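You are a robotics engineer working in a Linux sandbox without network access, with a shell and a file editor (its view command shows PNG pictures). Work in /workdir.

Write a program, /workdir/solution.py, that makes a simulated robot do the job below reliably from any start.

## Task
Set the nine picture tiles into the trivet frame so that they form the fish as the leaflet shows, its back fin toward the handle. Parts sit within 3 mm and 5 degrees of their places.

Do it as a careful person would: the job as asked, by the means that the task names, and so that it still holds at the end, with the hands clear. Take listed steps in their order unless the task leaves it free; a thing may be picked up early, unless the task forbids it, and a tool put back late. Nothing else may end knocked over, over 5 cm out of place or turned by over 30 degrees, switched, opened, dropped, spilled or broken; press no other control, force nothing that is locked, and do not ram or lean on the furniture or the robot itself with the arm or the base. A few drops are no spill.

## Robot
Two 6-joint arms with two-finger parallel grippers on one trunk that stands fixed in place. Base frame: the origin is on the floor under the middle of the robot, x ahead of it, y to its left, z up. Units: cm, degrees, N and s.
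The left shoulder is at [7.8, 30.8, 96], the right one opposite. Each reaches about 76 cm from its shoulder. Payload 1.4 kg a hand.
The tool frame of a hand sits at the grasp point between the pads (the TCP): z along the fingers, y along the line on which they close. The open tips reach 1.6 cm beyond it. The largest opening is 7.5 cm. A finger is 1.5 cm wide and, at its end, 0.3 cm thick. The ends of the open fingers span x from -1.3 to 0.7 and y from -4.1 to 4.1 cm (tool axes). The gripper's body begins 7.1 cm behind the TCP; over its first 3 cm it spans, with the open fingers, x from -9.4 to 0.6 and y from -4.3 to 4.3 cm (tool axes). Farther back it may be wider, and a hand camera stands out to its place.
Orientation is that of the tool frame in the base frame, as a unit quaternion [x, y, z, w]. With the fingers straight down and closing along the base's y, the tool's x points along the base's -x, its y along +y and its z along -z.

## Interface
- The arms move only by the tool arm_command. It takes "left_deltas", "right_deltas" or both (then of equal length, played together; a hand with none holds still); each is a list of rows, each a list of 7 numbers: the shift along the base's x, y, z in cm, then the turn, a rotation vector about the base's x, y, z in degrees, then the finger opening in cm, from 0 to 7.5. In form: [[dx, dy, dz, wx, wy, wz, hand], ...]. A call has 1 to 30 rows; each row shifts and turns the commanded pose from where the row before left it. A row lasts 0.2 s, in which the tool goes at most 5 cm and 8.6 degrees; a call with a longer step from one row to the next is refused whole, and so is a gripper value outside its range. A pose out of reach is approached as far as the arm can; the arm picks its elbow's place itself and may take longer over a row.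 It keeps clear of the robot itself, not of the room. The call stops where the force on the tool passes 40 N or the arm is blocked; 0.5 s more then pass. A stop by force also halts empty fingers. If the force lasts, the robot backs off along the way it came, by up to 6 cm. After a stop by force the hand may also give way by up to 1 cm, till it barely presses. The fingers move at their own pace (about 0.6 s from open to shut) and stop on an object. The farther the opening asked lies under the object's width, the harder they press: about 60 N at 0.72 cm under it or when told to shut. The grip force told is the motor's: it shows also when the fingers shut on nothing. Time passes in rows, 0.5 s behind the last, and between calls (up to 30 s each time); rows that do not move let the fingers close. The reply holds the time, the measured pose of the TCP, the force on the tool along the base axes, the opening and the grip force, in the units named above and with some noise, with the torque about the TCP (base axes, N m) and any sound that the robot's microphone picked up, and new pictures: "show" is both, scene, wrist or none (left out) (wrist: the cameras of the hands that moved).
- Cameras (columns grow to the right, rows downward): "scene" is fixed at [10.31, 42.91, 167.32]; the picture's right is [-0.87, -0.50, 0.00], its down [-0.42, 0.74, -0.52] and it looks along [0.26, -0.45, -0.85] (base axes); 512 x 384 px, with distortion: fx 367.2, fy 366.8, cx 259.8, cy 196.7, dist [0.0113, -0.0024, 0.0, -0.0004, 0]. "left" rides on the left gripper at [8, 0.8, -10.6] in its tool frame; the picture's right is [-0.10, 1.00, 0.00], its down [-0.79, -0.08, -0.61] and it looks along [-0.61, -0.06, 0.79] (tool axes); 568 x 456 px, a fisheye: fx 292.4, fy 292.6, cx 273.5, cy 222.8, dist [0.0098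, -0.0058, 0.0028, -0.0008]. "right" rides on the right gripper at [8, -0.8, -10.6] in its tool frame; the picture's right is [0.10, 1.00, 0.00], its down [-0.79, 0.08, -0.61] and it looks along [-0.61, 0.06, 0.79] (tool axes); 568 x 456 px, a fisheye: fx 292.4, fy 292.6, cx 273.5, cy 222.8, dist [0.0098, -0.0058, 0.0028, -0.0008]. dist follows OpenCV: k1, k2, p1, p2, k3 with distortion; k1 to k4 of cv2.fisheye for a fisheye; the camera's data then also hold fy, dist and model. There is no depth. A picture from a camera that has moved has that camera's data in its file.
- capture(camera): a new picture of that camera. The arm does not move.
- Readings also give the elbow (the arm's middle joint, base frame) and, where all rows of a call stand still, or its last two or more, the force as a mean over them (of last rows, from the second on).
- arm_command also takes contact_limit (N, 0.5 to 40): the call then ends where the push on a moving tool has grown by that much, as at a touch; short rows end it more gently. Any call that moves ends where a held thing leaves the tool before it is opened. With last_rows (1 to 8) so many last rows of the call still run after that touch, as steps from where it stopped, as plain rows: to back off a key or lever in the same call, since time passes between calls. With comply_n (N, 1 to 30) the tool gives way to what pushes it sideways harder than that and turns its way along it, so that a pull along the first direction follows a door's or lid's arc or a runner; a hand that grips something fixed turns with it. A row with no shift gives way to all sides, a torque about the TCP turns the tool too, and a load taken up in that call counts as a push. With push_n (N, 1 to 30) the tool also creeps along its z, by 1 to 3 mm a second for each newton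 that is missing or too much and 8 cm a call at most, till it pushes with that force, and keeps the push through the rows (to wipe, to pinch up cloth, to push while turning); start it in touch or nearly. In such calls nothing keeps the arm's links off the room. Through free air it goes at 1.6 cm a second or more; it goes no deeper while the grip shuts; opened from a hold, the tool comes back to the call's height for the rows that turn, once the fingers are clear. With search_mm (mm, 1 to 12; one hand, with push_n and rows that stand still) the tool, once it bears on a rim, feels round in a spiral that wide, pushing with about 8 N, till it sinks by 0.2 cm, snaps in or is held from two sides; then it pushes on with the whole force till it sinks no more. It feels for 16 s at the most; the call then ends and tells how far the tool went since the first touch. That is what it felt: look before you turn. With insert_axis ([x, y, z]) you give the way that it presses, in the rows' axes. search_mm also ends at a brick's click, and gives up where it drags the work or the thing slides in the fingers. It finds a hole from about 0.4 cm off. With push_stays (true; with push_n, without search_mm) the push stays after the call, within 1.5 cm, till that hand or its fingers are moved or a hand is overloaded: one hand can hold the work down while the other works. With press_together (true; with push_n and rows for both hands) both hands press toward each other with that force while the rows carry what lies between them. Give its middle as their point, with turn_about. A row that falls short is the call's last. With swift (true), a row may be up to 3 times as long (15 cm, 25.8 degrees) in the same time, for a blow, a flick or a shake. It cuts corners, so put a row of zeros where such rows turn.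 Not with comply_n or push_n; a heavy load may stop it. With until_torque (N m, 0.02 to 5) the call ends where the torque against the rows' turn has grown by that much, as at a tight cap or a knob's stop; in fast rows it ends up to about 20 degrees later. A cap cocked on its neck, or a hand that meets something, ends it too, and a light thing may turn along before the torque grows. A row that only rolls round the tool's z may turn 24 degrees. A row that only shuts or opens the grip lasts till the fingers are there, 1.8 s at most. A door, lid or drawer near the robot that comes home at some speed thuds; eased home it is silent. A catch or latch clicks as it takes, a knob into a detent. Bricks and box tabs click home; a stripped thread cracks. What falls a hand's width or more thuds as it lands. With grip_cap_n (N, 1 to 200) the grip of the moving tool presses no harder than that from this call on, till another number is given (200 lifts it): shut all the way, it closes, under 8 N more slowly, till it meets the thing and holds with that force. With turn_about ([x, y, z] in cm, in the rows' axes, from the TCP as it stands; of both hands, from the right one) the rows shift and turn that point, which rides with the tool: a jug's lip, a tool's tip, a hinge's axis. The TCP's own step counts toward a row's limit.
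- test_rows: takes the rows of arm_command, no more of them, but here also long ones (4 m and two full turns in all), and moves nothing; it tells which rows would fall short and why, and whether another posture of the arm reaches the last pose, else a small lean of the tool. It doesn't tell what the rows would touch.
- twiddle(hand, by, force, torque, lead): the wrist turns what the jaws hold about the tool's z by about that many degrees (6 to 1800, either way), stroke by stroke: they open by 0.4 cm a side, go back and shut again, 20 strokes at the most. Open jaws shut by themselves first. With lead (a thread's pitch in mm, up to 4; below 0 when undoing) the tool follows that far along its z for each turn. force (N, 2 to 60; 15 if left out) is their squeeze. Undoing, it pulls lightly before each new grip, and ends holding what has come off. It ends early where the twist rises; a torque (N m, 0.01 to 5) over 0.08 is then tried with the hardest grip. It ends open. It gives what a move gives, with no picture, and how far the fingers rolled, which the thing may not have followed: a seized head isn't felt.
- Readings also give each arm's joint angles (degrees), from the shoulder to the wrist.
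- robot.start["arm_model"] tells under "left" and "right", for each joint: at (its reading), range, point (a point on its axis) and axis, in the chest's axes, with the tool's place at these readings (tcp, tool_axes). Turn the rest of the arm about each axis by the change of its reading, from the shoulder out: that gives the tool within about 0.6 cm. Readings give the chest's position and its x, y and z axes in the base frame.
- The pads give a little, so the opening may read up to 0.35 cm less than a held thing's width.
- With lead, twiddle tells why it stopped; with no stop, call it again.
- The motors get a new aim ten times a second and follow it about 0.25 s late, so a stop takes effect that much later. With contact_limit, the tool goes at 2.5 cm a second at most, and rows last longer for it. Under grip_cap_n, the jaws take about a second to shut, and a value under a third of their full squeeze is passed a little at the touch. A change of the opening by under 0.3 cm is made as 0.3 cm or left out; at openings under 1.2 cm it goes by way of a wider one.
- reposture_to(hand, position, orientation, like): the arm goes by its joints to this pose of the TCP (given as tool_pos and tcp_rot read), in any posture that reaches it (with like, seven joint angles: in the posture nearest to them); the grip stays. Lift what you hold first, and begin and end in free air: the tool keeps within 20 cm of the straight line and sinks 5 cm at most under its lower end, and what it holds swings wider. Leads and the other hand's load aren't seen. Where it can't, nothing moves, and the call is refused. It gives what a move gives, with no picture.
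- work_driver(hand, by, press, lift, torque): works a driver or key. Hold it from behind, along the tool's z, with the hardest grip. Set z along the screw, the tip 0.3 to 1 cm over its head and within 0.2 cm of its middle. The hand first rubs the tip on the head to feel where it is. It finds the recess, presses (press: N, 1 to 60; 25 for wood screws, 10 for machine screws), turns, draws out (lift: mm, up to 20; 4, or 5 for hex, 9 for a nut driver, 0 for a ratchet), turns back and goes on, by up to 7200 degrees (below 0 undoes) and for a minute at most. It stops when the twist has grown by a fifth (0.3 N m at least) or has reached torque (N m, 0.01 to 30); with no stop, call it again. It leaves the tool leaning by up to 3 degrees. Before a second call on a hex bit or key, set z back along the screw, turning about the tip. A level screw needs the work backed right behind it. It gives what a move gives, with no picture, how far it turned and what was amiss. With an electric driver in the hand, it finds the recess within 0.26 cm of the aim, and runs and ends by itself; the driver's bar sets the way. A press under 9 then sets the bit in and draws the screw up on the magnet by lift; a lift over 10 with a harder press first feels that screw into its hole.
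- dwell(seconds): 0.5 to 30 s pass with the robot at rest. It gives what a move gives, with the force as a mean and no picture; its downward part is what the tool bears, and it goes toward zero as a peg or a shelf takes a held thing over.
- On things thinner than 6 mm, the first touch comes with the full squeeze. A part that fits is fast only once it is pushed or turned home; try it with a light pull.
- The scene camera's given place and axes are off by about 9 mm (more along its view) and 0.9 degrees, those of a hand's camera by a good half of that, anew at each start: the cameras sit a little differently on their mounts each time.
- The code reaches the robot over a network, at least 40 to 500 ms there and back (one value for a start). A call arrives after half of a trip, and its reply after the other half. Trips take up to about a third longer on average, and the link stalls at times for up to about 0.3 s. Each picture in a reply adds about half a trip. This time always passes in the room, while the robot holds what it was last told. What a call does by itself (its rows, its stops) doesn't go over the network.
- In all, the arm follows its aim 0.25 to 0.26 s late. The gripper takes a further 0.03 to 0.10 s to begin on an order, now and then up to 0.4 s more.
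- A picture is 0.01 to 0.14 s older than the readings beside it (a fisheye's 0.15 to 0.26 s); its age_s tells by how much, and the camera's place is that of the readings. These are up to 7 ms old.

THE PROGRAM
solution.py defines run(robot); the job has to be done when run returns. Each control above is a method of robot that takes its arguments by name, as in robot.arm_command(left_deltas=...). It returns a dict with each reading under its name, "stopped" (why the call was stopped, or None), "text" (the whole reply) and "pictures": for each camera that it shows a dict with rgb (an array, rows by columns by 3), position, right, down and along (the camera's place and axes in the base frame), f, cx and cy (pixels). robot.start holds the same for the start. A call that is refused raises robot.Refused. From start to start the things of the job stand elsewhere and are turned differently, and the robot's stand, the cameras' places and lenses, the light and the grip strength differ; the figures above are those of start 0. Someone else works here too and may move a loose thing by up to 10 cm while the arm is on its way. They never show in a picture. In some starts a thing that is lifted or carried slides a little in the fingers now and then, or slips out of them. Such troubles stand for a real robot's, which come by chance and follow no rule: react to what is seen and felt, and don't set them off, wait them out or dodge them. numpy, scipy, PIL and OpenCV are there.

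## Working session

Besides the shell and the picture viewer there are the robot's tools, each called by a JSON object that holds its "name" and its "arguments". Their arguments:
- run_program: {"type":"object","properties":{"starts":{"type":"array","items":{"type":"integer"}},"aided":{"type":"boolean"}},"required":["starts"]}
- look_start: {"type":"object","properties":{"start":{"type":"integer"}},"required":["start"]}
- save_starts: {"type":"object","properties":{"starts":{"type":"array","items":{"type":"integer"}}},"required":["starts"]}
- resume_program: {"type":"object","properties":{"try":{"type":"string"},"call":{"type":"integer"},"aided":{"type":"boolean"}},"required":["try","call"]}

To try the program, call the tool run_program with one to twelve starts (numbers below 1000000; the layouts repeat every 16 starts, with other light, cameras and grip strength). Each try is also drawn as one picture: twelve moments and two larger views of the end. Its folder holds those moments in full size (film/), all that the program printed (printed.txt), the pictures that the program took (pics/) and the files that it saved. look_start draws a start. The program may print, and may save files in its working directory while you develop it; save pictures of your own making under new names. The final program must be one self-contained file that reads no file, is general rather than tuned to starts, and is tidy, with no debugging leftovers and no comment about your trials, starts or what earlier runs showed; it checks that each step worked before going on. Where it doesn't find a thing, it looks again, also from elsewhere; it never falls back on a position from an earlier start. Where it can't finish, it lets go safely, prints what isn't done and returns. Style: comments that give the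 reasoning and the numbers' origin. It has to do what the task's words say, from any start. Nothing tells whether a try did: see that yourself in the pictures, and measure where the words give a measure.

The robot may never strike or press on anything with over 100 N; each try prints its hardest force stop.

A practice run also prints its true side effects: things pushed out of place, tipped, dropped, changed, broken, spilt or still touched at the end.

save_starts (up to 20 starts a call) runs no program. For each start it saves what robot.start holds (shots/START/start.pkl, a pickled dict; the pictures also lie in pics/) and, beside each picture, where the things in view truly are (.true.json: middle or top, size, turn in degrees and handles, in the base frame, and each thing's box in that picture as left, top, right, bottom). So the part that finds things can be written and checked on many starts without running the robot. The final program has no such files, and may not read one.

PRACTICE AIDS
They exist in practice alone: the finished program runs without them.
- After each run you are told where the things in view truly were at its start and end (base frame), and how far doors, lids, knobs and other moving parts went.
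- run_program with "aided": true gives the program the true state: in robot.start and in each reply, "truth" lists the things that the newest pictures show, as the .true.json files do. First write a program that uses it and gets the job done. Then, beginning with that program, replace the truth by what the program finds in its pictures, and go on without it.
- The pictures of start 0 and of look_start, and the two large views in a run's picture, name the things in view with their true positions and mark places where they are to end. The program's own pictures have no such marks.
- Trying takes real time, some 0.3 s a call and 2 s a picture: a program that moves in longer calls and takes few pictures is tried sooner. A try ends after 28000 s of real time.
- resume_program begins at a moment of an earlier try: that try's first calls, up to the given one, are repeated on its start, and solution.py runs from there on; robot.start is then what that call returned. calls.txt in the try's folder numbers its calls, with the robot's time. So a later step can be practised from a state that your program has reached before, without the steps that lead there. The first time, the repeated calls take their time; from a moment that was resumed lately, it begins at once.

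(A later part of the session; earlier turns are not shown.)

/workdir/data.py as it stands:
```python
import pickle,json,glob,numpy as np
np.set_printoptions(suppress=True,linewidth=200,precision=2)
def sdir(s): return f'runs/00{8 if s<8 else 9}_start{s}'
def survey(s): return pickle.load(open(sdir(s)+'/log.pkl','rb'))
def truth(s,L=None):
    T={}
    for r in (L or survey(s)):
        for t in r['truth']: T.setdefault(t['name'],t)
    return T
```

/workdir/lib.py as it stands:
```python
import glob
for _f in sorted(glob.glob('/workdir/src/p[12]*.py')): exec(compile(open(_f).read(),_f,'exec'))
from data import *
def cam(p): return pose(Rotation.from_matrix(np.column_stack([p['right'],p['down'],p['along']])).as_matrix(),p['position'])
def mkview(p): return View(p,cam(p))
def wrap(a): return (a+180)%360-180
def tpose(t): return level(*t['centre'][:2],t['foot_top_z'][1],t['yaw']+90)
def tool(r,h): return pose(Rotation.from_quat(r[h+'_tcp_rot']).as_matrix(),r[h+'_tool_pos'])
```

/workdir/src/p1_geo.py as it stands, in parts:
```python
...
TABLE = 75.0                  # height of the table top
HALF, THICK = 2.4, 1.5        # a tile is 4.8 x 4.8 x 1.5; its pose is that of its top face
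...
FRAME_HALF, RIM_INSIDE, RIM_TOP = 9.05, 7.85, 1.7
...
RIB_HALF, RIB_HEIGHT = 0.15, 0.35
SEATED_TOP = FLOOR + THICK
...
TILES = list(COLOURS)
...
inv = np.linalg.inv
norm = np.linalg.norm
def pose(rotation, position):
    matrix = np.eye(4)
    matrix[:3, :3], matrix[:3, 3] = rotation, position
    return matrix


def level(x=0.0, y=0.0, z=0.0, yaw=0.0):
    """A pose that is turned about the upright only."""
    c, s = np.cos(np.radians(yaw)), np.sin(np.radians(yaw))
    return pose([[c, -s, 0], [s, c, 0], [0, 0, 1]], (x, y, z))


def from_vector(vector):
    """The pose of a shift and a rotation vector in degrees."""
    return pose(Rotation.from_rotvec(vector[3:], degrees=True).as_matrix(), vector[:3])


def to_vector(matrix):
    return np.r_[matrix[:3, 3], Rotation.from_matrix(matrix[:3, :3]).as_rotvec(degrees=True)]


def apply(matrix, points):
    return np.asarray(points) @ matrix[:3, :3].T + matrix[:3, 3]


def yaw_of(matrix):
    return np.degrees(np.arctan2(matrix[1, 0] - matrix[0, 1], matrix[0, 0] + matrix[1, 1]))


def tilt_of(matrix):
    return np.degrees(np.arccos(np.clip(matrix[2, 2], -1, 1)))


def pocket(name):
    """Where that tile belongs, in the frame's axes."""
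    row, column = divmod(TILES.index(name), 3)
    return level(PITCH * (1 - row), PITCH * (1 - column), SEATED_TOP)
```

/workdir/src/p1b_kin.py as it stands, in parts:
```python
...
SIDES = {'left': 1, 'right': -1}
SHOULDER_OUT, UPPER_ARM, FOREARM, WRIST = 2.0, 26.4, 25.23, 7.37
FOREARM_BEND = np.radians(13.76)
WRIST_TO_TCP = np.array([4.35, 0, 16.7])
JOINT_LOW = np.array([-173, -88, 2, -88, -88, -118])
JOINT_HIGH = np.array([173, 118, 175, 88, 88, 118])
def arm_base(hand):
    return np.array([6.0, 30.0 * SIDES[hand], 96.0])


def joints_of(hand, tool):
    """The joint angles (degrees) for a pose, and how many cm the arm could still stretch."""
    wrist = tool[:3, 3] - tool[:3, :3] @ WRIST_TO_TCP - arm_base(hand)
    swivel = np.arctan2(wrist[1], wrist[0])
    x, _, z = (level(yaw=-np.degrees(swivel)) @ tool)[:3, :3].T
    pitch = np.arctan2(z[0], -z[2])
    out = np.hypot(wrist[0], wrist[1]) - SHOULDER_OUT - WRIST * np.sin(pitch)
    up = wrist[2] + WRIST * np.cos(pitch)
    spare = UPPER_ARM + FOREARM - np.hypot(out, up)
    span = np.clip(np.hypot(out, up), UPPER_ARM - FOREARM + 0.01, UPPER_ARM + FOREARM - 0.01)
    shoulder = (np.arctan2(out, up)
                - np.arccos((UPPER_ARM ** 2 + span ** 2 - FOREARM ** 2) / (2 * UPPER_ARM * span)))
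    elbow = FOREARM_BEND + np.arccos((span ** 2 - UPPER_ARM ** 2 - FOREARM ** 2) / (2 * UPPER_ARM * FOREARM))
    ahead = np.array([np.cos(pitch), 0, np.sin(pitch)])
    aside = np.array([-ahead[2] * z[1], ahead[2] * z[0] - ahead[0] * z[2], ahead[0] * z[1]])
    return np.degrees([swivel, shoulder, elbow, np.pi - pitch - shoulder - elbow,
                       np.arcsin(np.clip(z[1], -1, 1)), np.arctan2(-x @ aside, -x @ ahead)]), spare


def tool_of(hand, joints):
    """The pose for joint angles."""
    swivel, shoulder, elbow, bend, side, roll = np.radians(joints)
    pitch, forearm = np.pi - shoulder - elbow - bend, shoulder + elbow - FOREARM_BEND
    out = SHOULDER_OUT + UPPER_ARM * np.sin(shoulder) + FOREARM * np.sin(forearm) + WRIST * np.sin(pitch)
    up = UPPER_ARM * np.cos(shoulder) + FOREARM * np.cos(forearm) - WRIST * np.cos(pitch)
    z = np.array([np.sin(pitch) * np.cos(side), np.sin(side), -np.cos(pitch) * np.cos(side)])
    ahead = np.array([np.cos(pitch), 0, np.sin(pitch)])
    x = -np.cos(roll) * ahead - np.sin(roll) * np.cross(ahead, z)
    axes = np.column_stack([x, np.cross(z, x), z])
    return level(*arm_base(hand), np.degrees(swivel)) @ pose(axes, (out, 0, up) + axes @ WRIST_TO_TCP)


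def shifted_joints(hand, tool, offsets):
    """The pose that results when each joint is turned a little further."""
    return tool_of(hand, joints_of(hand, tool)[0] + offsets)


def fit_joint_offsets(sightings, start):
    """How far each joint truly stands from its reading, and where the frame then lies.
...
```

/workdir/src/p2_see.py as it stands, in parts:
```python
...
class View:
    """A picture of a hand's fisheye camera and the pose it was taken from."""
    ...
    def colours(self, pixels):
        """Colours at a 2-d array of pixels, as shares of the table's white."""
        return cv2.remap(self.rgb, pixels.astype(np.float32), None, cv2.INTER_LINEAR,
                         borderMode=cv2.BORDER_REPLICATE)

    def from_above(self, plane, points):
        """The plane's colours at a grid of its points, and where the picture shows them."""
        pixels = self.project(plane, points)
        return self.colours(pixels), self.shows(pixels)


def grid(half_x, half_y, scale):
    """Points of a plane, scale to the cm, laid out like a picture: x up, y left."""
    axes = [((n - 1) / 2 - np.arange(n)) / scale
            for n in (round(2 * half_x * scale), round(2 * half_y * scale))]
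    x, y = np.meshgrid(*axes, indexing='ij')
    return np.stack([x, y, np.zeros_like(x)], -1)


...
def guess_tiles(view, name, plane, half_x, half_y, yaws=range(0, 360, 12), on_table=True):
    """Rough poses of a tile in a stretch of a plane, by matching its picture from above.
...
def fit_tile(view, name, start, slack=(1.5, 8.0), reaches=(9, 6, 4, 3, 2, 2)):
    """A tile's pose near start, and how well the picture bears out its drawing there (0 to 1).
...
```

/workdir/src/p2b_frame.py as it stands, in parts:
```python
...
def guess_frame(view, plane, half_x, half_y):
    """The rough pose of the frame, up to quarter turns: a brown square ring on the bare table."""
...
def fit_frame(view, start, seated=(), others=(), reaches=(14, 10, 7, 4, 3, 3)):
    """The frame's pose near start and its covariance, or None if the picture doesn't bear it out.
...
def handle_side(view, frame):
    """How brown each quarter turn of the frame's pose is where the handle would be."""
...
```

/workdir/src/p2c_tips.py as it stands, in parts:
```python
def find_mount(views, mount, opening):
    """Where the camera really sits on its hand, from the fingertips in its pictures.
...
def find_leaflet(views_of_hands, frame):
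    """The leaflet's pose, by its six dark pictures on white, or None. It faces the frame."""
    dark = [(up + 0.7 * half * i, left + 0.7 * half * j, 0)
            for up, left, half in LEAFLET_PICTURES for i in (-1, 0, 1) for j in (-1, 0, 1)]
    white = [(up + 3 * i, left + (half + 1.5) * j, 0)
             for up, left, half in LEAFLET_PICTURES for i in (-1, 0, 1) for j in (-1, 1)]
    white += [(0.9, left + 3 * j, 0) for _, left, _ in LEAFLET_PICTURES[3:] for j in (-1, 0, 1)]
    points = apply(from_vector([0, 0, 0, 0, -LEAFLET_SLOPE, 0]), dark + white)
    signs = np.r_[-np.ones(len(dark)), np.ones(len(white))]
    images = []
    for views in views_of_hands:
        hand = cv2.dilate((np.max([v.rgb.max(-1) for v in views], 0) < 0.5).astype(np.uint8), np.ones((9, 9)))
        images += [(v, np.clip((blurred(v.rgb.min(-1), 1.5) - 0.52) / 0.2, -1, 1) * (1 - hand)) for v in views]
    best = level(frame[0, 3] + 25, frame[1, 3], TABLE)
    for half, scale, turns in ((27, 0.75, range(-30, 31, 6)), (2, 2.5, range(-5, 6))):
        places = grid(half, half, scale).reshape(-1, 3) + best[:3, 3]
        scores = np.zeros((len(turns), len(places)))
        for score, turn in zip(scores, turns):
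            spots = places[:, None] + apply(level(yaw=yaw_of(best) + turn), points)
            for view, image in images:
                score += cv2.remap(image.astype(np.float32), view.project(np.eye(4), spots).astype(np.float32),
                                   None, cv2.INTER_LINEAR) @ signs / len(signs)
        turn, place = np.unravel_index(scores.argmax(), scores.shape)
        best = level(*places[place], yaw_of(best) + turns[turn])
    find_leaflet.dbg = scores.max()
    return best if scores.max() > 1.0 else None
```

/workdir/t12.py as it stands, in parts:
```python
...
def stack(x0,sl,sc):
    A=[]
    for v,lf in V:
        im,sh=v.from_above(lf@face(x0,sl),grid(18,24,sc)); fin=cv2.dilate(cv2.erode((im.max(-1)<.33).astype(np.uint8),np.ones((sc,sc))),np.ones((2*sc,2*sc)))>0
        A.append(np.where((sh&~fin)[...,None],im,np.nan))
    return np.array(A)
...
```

```bash
cd /workdir; export OMP_NUM_THREADS=1 OPENBLAS_NUM_THREADS=1; python - <<'E'
s=open('src/p1b_kin.py').read()
a=s.index('def joints_of'); b=s.index('def tool_of')
s=s[:a]+'''def joints_of(hand, tools):
    """The joint angles (degrees) for poses, and how many cm the arm could still stretch."""
    wrist = tools[..., :3, 3] - tools[..., :3, :3] @ WRIST_TO_TCP - arm_base(hand)
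    swivel = np.arctan2(wrist[..., 1], wrist[..., 0])
    c, s = np.cos(swivel), np.sin(swivel)
    # The tool's x and z: outward in the arm's plane, to its side, and up.
    x, z = [(c * tools[..., 0, k] + s * tools[..., 1, k], c * tools[..., 1, k] - s * tools[..., 0, k],
             tools[..., 2, k]) for k in (0, 2)]
    pitch, side = np.arctan2(z[0], -z[2]), np.arcsin(np.clip(z[1], -1, 1))
    roll = np.arctan2(-x[1], -(x[0] * np.cos(pitch) + x[2] * np.sin(pitch)) * np.cos(side))
    out = np.hypot(wrist[..., 0], wrist[..., 1]) - SHOULDER_OUT - WRIST * np.sin(pitch)
    up = wrist[..., 2] + WRIST * np.cos(pitch)
    spare = UPPER_ARM + FOREARM - np.hypot(out, up)
    span = np.clip(np.hypot(out, up), UPPER_ARM - FOREARM + 0.01, UPPER_ARM + FOREARM - 0.01)
    shoulder = (np.arctan2(out, up)
                - np.arccos((UPPER_ARM ** 2 + span ** 2 - FOREARM ** 2) / (2 * UPPER_ARM * span)))
    elbow = FOREARM_BEND + np.arccos((span ** 2 - UPPER_ARM ** 2 - FOREARM ** 2) / (2 * UPPER_ARM * FOREARM))
    joints = [swivel, shoulder, elbow, np.pi - pitch - shoulder - elbow, side, roll]
    return np.degrees(np.stack(joints, -1)), spare


'''+s[b:]
open('src/p1b_kin.py','w').write(s)
s=open('src/p2c_tips.py').read()
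s=s.replace('''        turn, place = np.unravel_index(scores.argmax(), scores.shape)
        best = level(*places[place], yaw_of(best) + turns[turn])
''','''        turn, place = np.nonzero(scores >= scores.max() - 0.02)
        best = level(*places[place].mean(0), yaw_of(best) + np.take(turns, turn).mean())
''')
open('src/p2c_tips.py','w').write(s)
E
cat > src/p3_arm.py <<'E'
# ------------------------------------------------------------------------------- the arms
class Trouble(Exception):
    """A step did not work as planned."""


def hand_pose(x, y, z, yaw, lean):
    """A hand with its fingers down, tipped forward by lean; at yaw 0 its camera trails along -x."""
    return level(x, y, z, yaw) @ from_vector([0, 0, 0, 0, 180 - lean, 0])


def raised(matrix, height):
    return level(z=height) @ matrix


class Arm:
    """One arm. All poses are true ones: the readings with the joint offsets added."""

    ROW_SHIFT, ROW_TURN = 3.5, 8.0      # a little under what a row may do

    def __init__(self, hand, robot, readings):
        self.hand, self.robot, self.readings = hand, robot, readings
        self.offsets = np.zeros(6)
        self.opening = WIDE_OPEN
        picture = readings['pictures'][hand]
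        axes = Rotation.from_matrix(np.column_stack([picture[k] for k in ('right', 'down', 'along')]))
        self.mount = inv(self.read()) @ pose(axes.as_matrix(), picture['position'])

    def read(self):
        return pose(Rotation.from_quat(self.readings[self.hand + '_tcp_rot']).as_matrix(),
                    self.readings[self.hand + '_tool_pos'])

    def tool(self):
        return shifted_joints(self.hand, self.read(), self.offsets)

    def holds(self):
        """Whether the fingers stand on a tile's width. The pads give by up to 0.35 cm."""
        return self.opening == SQUEEZE and abs(self.readings[self.hand + '_opening'] - 2 * HALF + 0.1) < 0.4

    def strain(self, tools):
        """For poses: 0 well inside the arm's range, 1 at the end of what it can use, more beyond."""
        joints, spare = joints_of(self.hand, tools)
        joints = joints - self.offsets
        degrees_left = np.minimum(joints - JOINT_LOW, JOINT_HIGH - joints).min(-1)
        return np.maximum(np.maximum((15 - degrees_left) / 13, (4 - spare) / 3.6), 0)

    def line(self, start, end):
        """Poses a row apart from start to end, turning the way round that the wrist can."""
        first, last = joints_of(self.hand, np.array([start, end]))[0]
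        by_joints = (last - first)[[0, 5]].sum()
        turn = by_joints + (yaw_of(end @ inv(start)) - by_joints + 180) % 360 - 180
        tip = to_vector(level(yaw=-turn) @ end @ inv(start))[3:]
        shift = (end - start)[:3, 3]
        count = int(max(norm(shift) / self.ROW_SHIFT, (abs(turn) + norm(tip)) / self.ROW_TURN)) + 1
        return np.array([pose((level(yaw=t * turn) @ from_vector(np.r_[0, 0, 0, t * tip]) @ start)[:3, :3],
                              start[:3, 3] + t * shift) for t in np.arange(1, count + 1) / count])

    def rows(self, path):
        """The rows that lead from where the hand is along these poses."""
        read = [self.read()] + [shifted_joints(self.hand, tool, -self.offsets) for tool in path]
        return [[*map(float, (b - a)[:3, 3]), *map(float, to_vector(b @ inv(a))[3:]), self.opening]
                for a, b in zip(read, read[1:])]

    def send(self, rows, **options):
        """Plays rows; returns why the call was stopped, if it was."""
        for first in range(0, len(rows), 30):
            self.readings.update(self.robot.arm_command(**{self.hand + '_deltas': rows[first:first + 30]},
                                                        **options))
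            if 'approached as far as' in self.readings['text']:
                return 'out of reach'
            if self.readings['stopped']:
                return self.readings['stopped']
        return None

    def follow(self, path):
        stopped = self.send(self.rows(path))
        if stopped or norm((self.tool() - path[-1])[:3, 3]) > 2.5:
            raise Trouble(f'the {self.hand} hand did not get there ({stopped})')

    def move(self, target):
        self.follow(self.line(self.tool(), target))

    def settle(self, target, across, height, turn=1.0, tries=10):
        """Creeps to a pose until it is within these tolerances; returns whether it is.

        The joints' friction swallows a few millimetres of each order and then gives all at once,
        so each step takes only a part of what is missing.
        """
        for _ in range(tries):
            tool = self.tool()
            shift, twist = (target - tool)[:3, 3], to_vector(target @ inv(tool))[3:]
            if norm(shift[:2]) < across and abs(shift[2]) < height and norm(twist) < turn:
                return True
            part = pose((from_vector(np.r_[0, 0, 0, 0.7 * twist]) @ tool)[:3, :3], tool[:3, 3] + 0.7 * shift)
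            self.move(part)
        return False

    def set_fingers(self, opening):
        self.opening = opening
        self.send([[0.0] * 6 + [opening]] * 2)

    def picture(self):
        self.readings.update(self.robot.capture(camera=self.hand))
        return self.readings['pictures'][self.hand]

    def look(self):
        return View(self.picture(), self.tool() @ self.mount)


E
cat > src/p4_plan.py <<'E'
# ------------------------------------------------------------------------------- planning
WIDE_OPEN = 7.5
APPROACH = 6.3      # 0.75 cm of room at each side of a tile
SQUEEZE = 4.1       # about the full grip force
RELEASE = 5.6
DEPTH = 0.7         # how far the fingertips reach down a tile's sides
HOVER = 4.5         # over a lying tile; a carried one then clears the seated ones by 1.8 cm

# Ways to grip a tile: each side; leaning forward, which reaches further; in the middle or
# nearer to the camera, which does too. Upright and in the middle is best.
WAYS = list(itertools.product(range(0, 360, 90), range(0, 46, 5), (0.0, 1.2)))
GRIPS = np.array([level(yaw=side) @ hand_pose(-0.4 - back, 0, -DEPTH, 0, lean) @ level(-TIP_NEAR, 0, -TIP_END)
                  for side, lean, back in WAYS])
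GRIP_COSTS = np.array([(lean / 25) ** 2 + 0.5 * back for _, lean, back in WAYS])

# The hand's outline in the tool's axes: the open fingertips, then body, wrist and camera.
FINGERTIPS = np.array([(x, side * y, TIP_END) for x in (TIP_NEAR, TIP_FAR) for side in (-1, 1)
                       for y in (APPROACH / 2, APPROACH / 2 + 0.45)])
HAND_BODY = np.array([(x, side * y, z) for side in (-1, 1) for x, y, z in (
    (0.6, 3.6, 1.6), (-9.4, 4.3, -7.1), (-9.4, 4.5, -11), (0.6, 6, -6), (-8, 4, -22),
    (7, 2.5, -8), (10, 2.5, -11), (8, 2.5, -13))])


def box_distance(thing, points, low, high):
    """How far points are from a box in a thing's axes; below 0 inside it."""
    local = apply(inv(thing), points)
    return np.maximum(low - local, local - high).max(-1)


def points_of(tools, outline):
    return outline @ tools[..., :3, :3].swapaxes(-1, -2) + tools[..., None, :3, 3]


class Table:
    """What is known of the things on the table."""

    def __init__(self, frame, leaflet):
        self.frame, self.leaflet = frame, leaflet
        self.loose = {}         # name: pose
        self.seated = []        # names
        self.bare_spots = []

    def others(self, name):
        return [tile for other, tile in self.loose.items() if other != name]

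    def room_to_leaflet(self, tools):
        if self.leaflet is None:
            return np.full(tools.shape[:-2], 99.0)
        x, y, z = np.moveaxis(points_of(inv(self.leaflet) @ tools, HAND_BODY), -1, 0)
        slope = np.radians(LEAFLET_SLOPE)
        return np.max([z * np.cos(slope) - x * np.sin(slope), abs(y) - LEAFLET_HALF,
                       z - LEAFLET_TOP, x - LEAFLET_DEPTH], 0).min(-1)

    def room_to_things(self, points, name):
        """The distance of points from the frame and from all tiles but this one."""
        boxes = [(self.frame, (-FRAME_HALF, -FRAME_HALF, -9), (FRAME_HALF, FRAME_HALF, RIM_TOP)),
                 (self.frame, (0, -HANDLE_HALF, -9), (HANDLE_END, HANDLE_HALF, RIM_TOP))]
        boxes += [(tile, (-HALF, -HALF, -9), (HALF, HALF, 0))
                  for tile in self.others(name) + [self.frame @ pocket(other) for other in self.seated]]
        return np.min([box_distance(thing, points, low, high) for thing, low, high in boxes], 0)

    def cost(self, arm, tools):
        """How awkward poses are for an arm; infinite if out of its range or at the leaflet."""
        strain = np.maximum(arm.strain(tools), arm.strain(raised(tools, HOVER)))
        room = self.room_to_leaflet(tools)
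        return np.where((strain < 0.85) & (room > 0.8), 2 * strain ** 2 + np.maximum(3 - room, 0), np.inf)

    def pick_costs(self, arm, name, tile):
        """The cost of each grip on a tile that lies there."""
        tools = tile @ GRIPS
        fingers = self.room_to_things(points_of(tools, FINGERTIPS), name).min(-1)
        body = self.room_to_things(points_of(tools, HAND_BODY[2:]), name).min(-1)
        return np.where((fingers > 0.1) & (body > 0.5), self.cost(arm, tools) + 2 * np.maximum(0.6 - fingers, 0),
                        np.inf)

    def free_spots(self, name):
        """Poses in which a tile could be laid down with room for the fingers all round."""
        spots = np.array(self.bare_spots)
        spots = spots[self.room_to_things(spots - (0, 0, 1), name) > HALF + 3]
        return np.array([level(*spot, yaw) for spot in spots for yaw in range(0, 360, 15)])

    def route(self, arm, start, end):
        """A path that stays in range and off the leaflet: straight, or drawn in toward the shoulder."""
        def drawn_in(tool, radius):
            away = (tool[:3, 3] - arm_base(arm.hand)) * (1, 1, 0)
            return level(*away * min(radius / norm(away) - 1, 0)) @ tool

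        least_room = min(2.5, self.room_to_leaflet(np.array([start, end])).min() - 0.1)
        most_strain = max(0.9, arm.strain(np.array([start, end])).max() + 0.01)
        for radii in ((), (44, None), (None, 44), (44, 44), (36, 36)):
            stops = [drawn_in(tool, radius) for tool, radius in zip((start, end), radii) if radius]
            path = np.concatenate([arm.line(a, b) for a, b in zip([start] + stops, stops + [end])])
            if arm.strain(path).max() < most_strain and self.room_to_leaflet(path).min() > least_room:
                return path
        raise Trouble(f'no clear way for the {arm.hand} hand')

    def plan(self, arms, name, failed):
        """The next transfer for a tile: (arm, grip, spot), with spot None for its pocket.

        A tile that no single grip takes to its pocket is laid down in between, where it can be
        taken again by another side or by the other hand. failed counts the grips that went wrong.
        """
        tile, home = self.loose[name], self.frame @ pocket(name)
        penalty = {arm: GRIP_COSTS + [3 * failed.count((arm.hand, way[0])) for way in WAYS] for arm in arms}
        picks = {arm: self.pick_costs(arm, name, tile) + 0.5 * penalty[arm] for arm in arms}
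        places = {arm: self.cost(arm, home @ GRIPS) + 0.5 * penalty[arm] for arm in arms}
        options = [((picks[arm] + places[arm]).min(), arm, (picks[arm] + places[arm]).argmin(), None)
                   for arm in arms]
        if min(option[0] for option in options) > REGRIP_COST and len(spots := self.free_spots(name)):
            there = {arm: self.cost(arm, spots[:, None] @ GRIPS) for arm in arms}
            onward = np.min([(there[arm] + 2 * places[arm]).min(1) for arm in arms], 0)
            onward += 0.01 * norm((spots - tile)[:, :3, 3], axis=1)
            for arm in arms:
                total = REGRIP_COST + onward[:, None] + there[arm] + 0.5 * picks[arm]
                spot, grip = np.unravel_index(total.argmin(), total.shape)
                options.append((total.min(), arm, grip, spots[spot]))
        cost, arm, grip, spot = min(options, key=lambda option: option[0])
        if not np.isfinite(cost):
            raise Trouble(f'no hand can take the {name} tile to its place')
        self.dbg = cost
        return arm, grip, spot


REGRIP_COST = 3.0


E
cat > t14.py <<'E'
from lib import *
import time
for f in('src/p3_arm.py','src/p4_plan.py'): exec(compile(open(f).read(),f,'exec'))
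import kin
r=survey(0)[2]
for h in SIDES: assert abs(shifted_joints(h,tool(r,h),0)-tool(r,h)).max()<1e-6
for s in range(16):
    L=survey(s); T=truth(s,L); c=T['trivet frame']['centre']; F=level(c[0]-1.8,c[1],75)
    lf=level(*T['leaflet']['centre'][:2],75,T['leaflet']['yaw']+90)@level(-9.65) if 'leaflet' in T else F@level(21.9,0.9,0,-5)
    tb=Table(F,lf); arms=[Arm(h,None,dict(L[0])) for h in SIDES]
    tb.loose={n:tpose(T[n+' picture tile']) for n in TILES}
    tb.bare_spots=[(x,y,76.5) for x in np.arange(max(c[0]-18,24),c[0]+8,3) for y in np.arange(c[1]-27,c[1]+30,3)]
    line=''; t0=time.time()
    for n in TILES:
        line+=' '+n[:2]+':'
        for k in range(4):
            try:
                arm,g,spot=tb.plan(arms,n,[]); w=WAYS[g]
                line+=f'{arm.hand[0]}{w[1]}{"b" if w[2] else ""}({tb.dbg:.1f})'
                tb.route(arm,raised(tb.loose[n]@GRIPS[g],HOVER),raised((spot if spot is not None else F@pocket(n)@level(z=-1.2))@GRIPS[g],HOVER))
            except Trouble as e: line+='!!'+str(e); break
            if spot is None: break
            tb.loose[n]=spot; line+='>'
        del tb.loose[n]; tb.seated.append(n)
    print(s,line,round(time.time()-t0,1))
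E
python t14.py
```

```text
0  te:r25(1.2) ye:r35(2.4) bl:l45b(4.5)>r0(0.1) pi:r0(3.2)>r10(0.2) or:l25(2.4) gr:r15(0.4) pu:r0(1.4) re:l20(0.6) gr:r0(0.2) 3.5
1  te:r20(0.7) ye:l20(0.7) bl:l30(1.6) pi:r5(3.3)>l0(0.0) or:l10(0.2) gr:r0(0.0) pu:r0(0.0) re:l0(0.4) gr:r0(0.0) 1.2
2  te:r20(0.7) ye:l40(3.3) bl:r35(2.1) pi:r0(3.2)>r10(0.2) or:l30(1.5) gr:r0(0.2) pu:r0(0.0) re:l20(0.6) gr:r0(0.0) 1.7
3  te:r30(1.4) ye:l35(4.6)>r20(0.7) bl:r25(1.1) pi:r20(0.7) or:l20(0.6) gr:r20(2.2) pu:r5(0.1) re:l10(0.2) gr:r0(3.0)>r0(0.0) 6.9
4  te:r45(3.6) ye:l15(0.6) bl:l0(0.0) pi:l25(1.3) or:l0(0.0) gr:r5(3.1)>l0(0.0) pu:l0(0.0) re:l0(0.0) gr:l0(0.0) 0.7
5  te:r35(2.3) ye:l20(0.8) bl:l30(1.5) pi:r30(1.5) or:l10(0.2) gr:r20(3.4)>r10(0.2) pu:l0(0.0) re:l0(0.0) gr:r0(0.0) 2.1
6  te:r35(2.3) ye:l30(2.0) bl:l30(1.5) pi:r0(3.2)>l0(0.0) or:l10(0.2) gr:r25(3.6)>r10(0.2) pu:r15(0.6) re:l0(0.0) gr:r0(0.0) 1.8
7  te:r25(1.2) ye:l40(2.6) bl:l0(3.4)>r0(0.1) pi:r10(0.2) or:l0(3.1)>r0(0.0) gr:r0(0.3) pu:r0(0.0) re:l20(0.7) gr:r0(0.0) 2.4
8  te:r0(5.2)>l30(1.6) ye:l40(2.7) bl:r35(2.9) pi:r30(2.0) or:r20(0.7) gr:r30(3.9)>r15(0.4) pu:r20(0.6) re:l20(0.6) gr:r10(0.3) 9.3
9  te:l20(0.7) ye:l20(0.7) bl:l20(0.9) pi:r35(3.2) or:l20(0.8) gr:r30(1.4) pu:r30(1.5) re:l0(0.0) gr:r5(3.2)>r5(0.1) 12.1
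10  te:r10(0.2) ye:l30(1.6) bl:l40(3.0) pi:r0(0.0) or:l20(0.6) gr:r0(0.0) pu:r0(0.0) re:l10(0.2) gr:r0(0.0) 0.1
11  te:r35(2.5) ye:l10(3.2)>l0(0.0) bl:l10(0.3) pi:r25(1.3) or:l0(0.0) gr:r5(1.3) pu:r0(3.0)>l0(0.0) re:l0(0.0) gr:r0(0.0) 7.1
12  te:r20(0.6) ye:l15(3.6)>r10(0.2) bl:l30(1.6) pi:r10(0.2) or:l10(0.2) gr:r20(3.2)>r0(0.0) pu:l0(0.0) re:l0(0.0) gr:r0(0.0) 1.6
13  te:r0(5.0)>l30(1.6) ye:l40(5.6)>r30(1.5) bl:r35(3.0) pi:l25(1.2) or:r25(1.2) gr:r25(1.0) pu:r15(3.6)>l10(0.2) re:l20(0.6) gr:r0(0.0) 11.7
14  te:l0(0.1) ye:l5(0.4) bl:l10(0.3) pi:l0(0.7) or:l0(0.0) gr:r15(0.4) pu:l0(0.0) re:l20(1.1) gr:r0(0.0) 0.1
15  te:r35(2.1) ye:l35(2.2) bl:r20(0.6) pi:r20(0.8) or:l20(0.6) gr:r25(1.1) pu:r5(0.1) re:l10(0.2) gr:r20(0.6) 0.1
```

```bash
cd /workdir; export OMP_NUM_THREADS=1 OPENBLAS_NUM_THREADS=1; df -h . | tail -1; sed -i -E '/\.(dbg|bare) = /s/$/  # dev/' src/p2*.py src/p4_plan.py
cat > src/p5_job.py <<'E'
# -------------------------------------------------------------------------------- the job
# Poses (x, y, z, yaw, lean) of the left hand, mirrored for the right. From the lookouts the
# two cameras see the table in front of the robot from three angles.
LOOKOUTS = [(27, 27, 98, 0, 0), (39, 26, 98, 0, 25), (38, 14, 97, -22, 32)]
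PARKED = (27, 38, 94, 0, 0)
CLEAR_MATCH = 0.42      # fit_tile gives the right tile 0.5 to 0.95, look-alikes up to 0.3


def mirrored(hand, x, y, z, yaw, lean):
    return hand_pose(x, y * SIDES[hand], z, yaw * SIDES[hand], lean)


def levelled(thing):
    return level(*thing[:3, 3], yaw_of(thing))


def corner_error(offset):
    """How far a tile's worst corner is from its place along the pocket's sides."""
    return abs(offset[:2, 3]).max() + HALF * np.radians(abs(yaw_of(offset)))


def best_tile(view, name, guesses, **options):
    """The best of the guesses once refined, and its match; the pose is None if none is clear."""
    tile, match = max((fit_tile(view, name, guess, **options) for guess in guesses),
                      key=lambda fit: fit[1], default=(None, 0.0))
    return (tile if match > CLEAR_MATCH else None), match


def find_tile(view, name, expected):
    """A tile's pose in a close picture: where it is expected, or else within 13 cm of that."""
    tile, match = best_tile(view, name, [expected])
    if match < 0.6:
        guesses = [guess for on_table in (True, False)
                   for guess in guess_tiles(view, name, level(*expected[:3, 3]), 13, 13, on_table=on_table)]
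        tile, match = best_tile(view, name, [expected] + guesses)
    note('tile', name, match=match, tile=tile, expected=expected)  # dev
    return tile


class Job:
    def __init__(self, robot):
        self.robot = robot
        self.readings = dict(robot.start)
        self.arms = [Arm(hand, robot, self.readings) for hand in SIDES]
        self.table = None
        self.working = None     # the arm that is not parked

    # ---- looking over the table
    def move_both(self, place):
        """Takes both hands to mirrored poses."""
        rows = {arm: arm.rows(arm.line(arm.tool(), mirrored(arm.hand, *place))) for arm in self.arms}
        count = max(map(len, rows.values())) + 1
        for arm in self.arms:
            rows[arm] += [[0.0] * 6 + [arm.opening]] * (count - len(rows[arm]))
        for first in range(0, count, 30):
            self.readings.update(self.robot.arm_command(
                **{arm.hand + '_deltas': rows[arm][first:first + 30] for arm in self.arms}))

    def look_around(self, lookouts):
        """For each arm, its pictures from the lookouts, each with the tool's pose as read."""
        shots = {arm: [] for arm in self.arms}
        for place in lookouts:
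            self.move_both(place)
            for arm in self.arms:
                shots[arm].append((arm.picture(), arm.read()))
        self.move_both(PARKED)
        return shots

    def calibrate(self, shots):
        """Sets each arm's camera mount and joint offsets; returns the frame's pose."""
        sightings, first, handle = [], None, np.zeros(4)
        for arm in self.arms:
            mount = find_mount([View(picture, read @ arm.mount) for picture, read in shots[arm]],
                               arm.mount, WIDE_OPEN)
            if mount is None:
                raise Trouble(f'the {arm.hand} camera does not show its fingertips')
            arm.mount = mount
            for picture, read in shots[arm]:
                view = View(picture, read @ mount)
                fits = (fit_frame(view, guess) for guess in guess_frame(view, level(45, 0, TABLE), 25, 35))
                frame, covariance = next(filter(None, fits), (None, None))
                if frame is not None:
                    first = frame if first is None else first
                    quarters = level(yaw=90 * round(yaw_of(inv(frame) @ first) / 90))
                    turn = np.kron(np.eye(2), quarters[:3, :3])
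                    handle += handle_side(view, frame @ quarters)
                    sightings.append((arm.hand, read, inv(read) @ frame @ quarters, turn.T @ covariance @ turn))
        if len({sighting[0] for sighting in sightings}) < 2 or handle.max() < 0.5:
            raise Trouble('the frame is not in sight')
        offsets, frame = fit_joint_offsets(sightings, first)
        for arm in self.arms:
            arm.offsets = offsets[arm.hand]
        note('calibrated', offsets=offsets, mounts={a.hand: a.mount for a in self.arms}, frame=frame)  # dev
        return frame @ level(yaw=90 * handle.argmax())

    def views_of(self, shots):
        return [[View(picture, shifted_joints(arm.hand, read, arm.offsets) @ arm.mount)
                 for picture, read in shots[arm]] for arm in self.arms]

    def search(self, views, names):
        """Enters those of these tiles that the views show."""
        for name in names:
            found = []
            for view in views:
                plane = level(42, view.camera[1, 3], TABLE + THICK)
                found.append(best_tile(view, name, guess_tiles(view, name, plane, 30, 32),
                                       slack=(0.5, 2.0), reaches=(4, 3, 2, 2)))
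                if found[-1][1] > 0.62:
                    break
            tile, match = max(found, key=lambda fit: fit[1])
            note('search', name, match=match, tile=tile)  # dev
            if tile is not None:
                self.table.loose[name] = levelled(tile)

    def survey(self):
        shots = self.look_around(LOOKOUTS)
        frame = self.calibrate(shots)
        left, right = self.views_of(shots)
        self.table = Table(frame, find_leaflet([left, right], frame))
        views = [view for pair in zip(left, right) for view in pair]
        self.search(views[2:] + views[:2], TILES)
        # Tiles may be laid down where a picture shows white table, or where one lies now.
        patch = grid(4, 4, 2)
        for spot in grid(12, 27, 1 / 3).reshape(-1, 3) + frame[:3, 3] - (8, 0, 0):
            looks = (view.from_above(level(*spot), patch) for view in views)
            if (any((shown & (colours.min(-1) > 0.72)).all() for colours, shown in looks)
                    or any(norm((tile[:3, 3] - spot)[:2]) < 2.2 for tile in self.table.loose.values())):
                self.table.bare_spots.append(spot + (0, 0, THICK))
        note('table', spots=self.table.bare_spots, leaflet=self.table.leaflet)  # dev

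    # ---- moving about
    def travel(self, arm, target):
        """Takes a hand across the table, at carrying height or above, with the other one parked."""
        if self.working not in (None, arm):
            self.park(self.working)
        self.working = arm
        arm.follow(self.table.route(arm, arm.tool(), target))

    def park(self, arm):
        tool = arm.tool()
        arm.follow(self.table.route(arm, tool, mirrored(arm.hand, *PARKED)))
        self.working = None

    # ---- one tile
    def sight_tile(self, arm, name):
        """Looks at a loose tile from near; returns whether it lay as expected."""
        expected = self.table.loose.pop(name)
        tile = find_tile(arm.look(), name, expected)
        if tile is None:
            raise Trouble(f'the {name} tile is not where it was')
        # Under a few degrees, the table's level is surer than the tilt seen in one tile.
        self.table.loose[name] = levelled(tile) if tilt_of(tile) < 4 else tile
        change = to_vector(inv(expected) @ tile)
        return norm(change[:3]) < 2 and norm(change[3:]) < 8

    def pick(self, arm, name, grip):
        """Grips and lifts a tile; returns its pose in the tool's axes, or None if it has moved."""
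        arm.opening = APPROACH
        self.travel(arm, raised(self.table.loose[name] @ grip, HOVER))
        if not self.sight_tile(arm, name):
            return None
        arm.move(raised(self.table.loose[name] @ grip, DEPTH + 1.0))
        arm.settle(raised(self.table.loose[name] @ grip, DEPTH + 0.8), 0.25, 0.6, 2.0)
        for _ in range(3):
            arm.settle(self.table.loose[name] @ grip, 0.2, 0.1, 1.5)
            if not self.sight_tile(arm, name):
                arm.move(raised(arm.tool(), HOVER))
                return None
            miss = (self.table.loose[name] @ grip - arm.tool())[:3, 3]
            if norm(miss[:2]) < 0.35 and abs(miss[2]) < 0.16:
                break
        held = inv(arm.tool()) @ self.table.loose[name]
        arm.set_fingers(SQUEEZE)
        note('gripped', name, miss=miss, opening=self.readings[arm.hand + '_opening'])  # dev
        arm.move(raised(arm.tool(), HOVER))
        if not arm.holds():
            raise Trouble(f'the {name} tile is not in the fingers')
        return level(y=-held[1, 3]) @ held      # the fingers have centred it

    def lay_down(self, arm, name, held, spot):
        self.travel(arm, raised(spot, HOVER) @ inv(held))
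        arm.move(raised(spot, 0.8) @ inv(held))
        arm.settle(raised(spot, 0.3) @ inv(held), 1.0, 0.15, 3.0)
        arm.set_fingers(APPROACH)
        self.table.loose[name] = spot
        arm.move(raised(arm.tool(), HOVER))

    def sight_frame(self, view, expected, others, reaches):
        fit = fit_frame(view, expected, self.table.seated, others, reaches)
        note('frame', fit=fit, expected=expected, others=others, seated=list(self.table.seated), agree=fit_frame.dbg[2].sum(), found=fit_frame.dbg[1].sum())  # dev
        if fit is None:
            raise Trouble('the frame is not where it was')
        self.table.frame = level(*fit[0][:2, 3], TABLE, yaw_of(fit[0]))
        return fit[0]

    def sight_load(self, arm, name, held, frame, reaches):
        """Finds the held tile and the frame in one picture."""
        view, tool = arm.look(), arm.tool()
        tile = find_tile(view, name, tool @ held) if arm.holds() else None
        if tile is None:
            raise Trouble(f'the {name} tile is no longer in the fingers')
        return inv(tool) @ tile, self.sight_frame(view, frame, self.table.others(name) + [tile], reaches)

    def drop_height(self, name, held):
        """How low a held tile can go over its pocket with tile and fingertips touching nothing."""
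        tips = apply(inv(held), FINGERTIPS)
        beside = [inv(pocket(name)) @ pocket(other) for other in self.table.seated]
        over_tile = any((box_distance(tile, tips * (1, 1, 0), (-HALF, -HALF, -1), (HALF, HALF, 1)) < 0.3).any()
                        for tile in beside)
        return max(-tips[:, 2].min() - (0 if over_tile else SEATED_TOP - RIM_TOP), RIB_HEIGHT) + 0.22

    def insert(self, arm, name, held):
        frame = self.table.frame
        self.travel(arm, raised(frame @ pocket(name), THICK + HOVER - SEATED_TOP) @ inv(held))
        held, frame = self.sight_load(arm, name, held, frame, (20, 14, 10, 7, 4, 3, 3))
        arm.settle(frame @ raised(pocket(name), THICK + 0.6) @ inv(held), 0.15, 0.45, 1.2)
        for _ in range(5):
            height = self.drop_height(name, held)
            arm.settle(frame @ raised(pocket(name), height) @ inv(held), 0.07, 0.12, 0.7)
            held, frame = self.sight_load(arm, name, held, frame, (8, 5, 3, 3))
            offset = inv(frame @ pocket(name)) @ arm.tool() @ held
            note('over', name, offset=to_vector(offset), height=height)  # dev
            if corner_error(offset) < 0.13 and abs(offset[2, 3] - height) < 0.2:
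                break
        arm.set_fingers(RELEASE)
        arm.move(raised(arm.tool(), THICK + HOVER - SEATED_TOP - height))
        self.table.loose[name] = frame @ pocket(name)
        view = arm.look()
        tile = find_tile(view, name, frame @ pocket(name))
        if tile is None:
            del self.table.loose[name]
            raise Trouble(f'the {name} tile is not in the frame')
        frame = self.sight_frame(view, frame, self.table.others(name) + [tile], (8, 5, 3, 3))
        offset = inv(frame @ pocket(name)) @ tile
        note('placed', name, offset=to_vector(offset))  # dev
        del self.table.loose[name]
        self.table.seated.append(name)

    def set_tile(self, name):
        failed = []
        for _ in range(6):
            arm, way, spot = self.table.plan(self.arms, name, failed)
            note('plan', name, hand=arm.hand, way=WAYS[way], spot=spot)  # dev
            held = self.pick(arm, name, GRIPS[way])
            if held is None:
                continue
            if spot is None:
                self.insert(arm, name, held)
                return
            self.lay_down(arm, name, held, spot)

    def run(self):
        self.survey()
        for name in TILES:
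            self.set_tile(name)
        self.park(self.working)


def run(robot):
    Job(robot).run()
E
cat > src/dev.py <<'E'

import pickle, time, traceback
LOG = []
def note(kind, name='', **data):
    LOG.append(dict(kind=kind, name=name, **data))
class Spy:
    def __init__(s, robot):
        s.robot, s.start, s.Refused, s.n = robot, robot.start, robot.Refused, 0
        s.keep('start', {}, robot.start)
    def keep(s, call, args, r):
        e = {k: v for k, v in r.items() if k != 'pictures'}
        e['pictures'] = {c: {k: v for k, v in p.items() if k != 'rgb'} for c, p in r.get('pictures', {}).items()}
        LOG.append(dict(kind='call', call=call, args=args, reply=e, n=s.n, cpu=time.process_time()))
    def __getattr__(s, call):
        def f(**args):
            r = getattr(s.robot, call)(**args); s.n += 1; s.keep(call, args, r); return r
        return f
_run = run
def run(robot):
    try: _run(Spy(robot))
    except Exception: print(traceback.format_exc()[-700:])
    finally: pickle.dump(LOG, open('log.pkl', 'wb'))
E
cat > build.sh <<'E'
#!/bin/bash
# dev build by default; "final" strips the dev lines; extra files are appended before the logger
cd /workdir
P="src/p1_geo.py src/p1b_kin.py src/p2_see.py src/p2b_frame.py src/p2c_tips.py src/p3_arm.py src/p4_plan.py src/p5_job.py"
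if [ "$1" = final ]; then cat $P | grep -v '# dev$' > solution.py; else cat $P "$@" src/dev.py > solution.py; fi
python -m py_compile solution.py && wc -l solution.py
E
chmod +x build.sh; ./build.sh
```

```text
/dev/vda        252G  1.8G   80G   3% /
1148 solution.py
```

{"name": "run_program", "arguments": {"starts": [1], "aided": true}}

```text
start 1: the program ran to its end; ended at 44 s after 25 calls; force stops 0; side effects: tv teal is still touched; picture: runs/010_start1/film.png
truly, at the start (base frame, cm): teal picture tile middle [39.3, -37.0, 75.7], turned 119.0 degrees; yellow picture tile middle [50.4, 12.3, 75.7], turned -48.0 degrees; blue picture tile middle [47.7, 21.2, 75.7], turned -1.0 degrees; pink picture tile middle [51.8, -17.2, 75.7], turned 75.0 degrees; orange picture tile middle [35.1, 20.4, 75.7], turned 173.0 degrees; green picture tile middle [49.6, -29.6, 75.7], turned -78.0 degrees; purple picture tile middle [43.3, -18.0, 75.7], turned -15.0 degrees; red picture tile middle [33.1, 10.7, 75.7], turned 81.0 degrees; grey picture tile middle [34.3, -28.4, 75.7], turned -124.0 degrees; trivet frame middle [42.8, -3.0, 75.8], turned -90.0 degrees
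truly, at the end (base frame, cm): teal picture tile middle [44.9, -34.1, 75.7], turned 118.0 degrees; yellow picture tile middle [50.4, 12.3, 75.7], turned -48.0 degrees; blue picture tile middle [47.7, 21.2, 75.7], turned -1.0 degrees; pink picture tile middle [51.8, -17.2, 75.7], turned 75.0 degrees; orange picture tile middle [35.1, 20.4, 75.7], turned 173.0 degrees; green picture tile middle [49.6, -29.6, 75.7], turned -78.0 degrees; purple picture tile middle [43.3, -18.0, 75.7], turned -15.0 degrees; red picture tile middle [33.1, 10.7, 75.7], turned 81.0 degrees; grey picture tile middle [34.3, -28.4, 75.7], turned -124.0 degrees; plaster mould half middle [52.1, 52.0, 80.2], turned 90.0 degrees; trivet frame middle [42.8, -3.0, 75.8], turned -90.0 degrees; leaflet middle [70.1, -11.5, 88.3], turned -98.0 degrees
truly, parts that move: spares box back clip turns from 0 (shut) to 120 (open) degrees: 0 at the start, 0 to 0 on the way, 0 at the end
^^^^^^^^
  File "solution.py", line 1126, in run
    Job(robot).run()
    ~~~~~~~~~~~~~~^^
  File "solution.py", line 1121, in run
    self.set_tile(name)
    ~~~~~~~~~~~~~^^^^^^
  File "solution.py", line 1110, in set_tile
    held = self.pick(arm, name, GRIPS[way])
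  File "solution.py", line 1033, in pick
    arm.move(raised(arm.tool(), HOVER))
    ~~~~~~~~^^^^^^^^^^^^^^^^^^^^^^^^^^^
  File "solution.py", line 712, in move
    self.follow(self.line(self.tool(), target))
    ~~~~~~~~~~~^^^^^^^^^^^^^^^^^^^^^^^^^^^^^^^^
  File "solution.py", line 709, in follow
    raise Trouble(f'the {self.hand} hand did not get there ({stopped})')
<run_path>.Trouble: the right hand did not get there (None)
```

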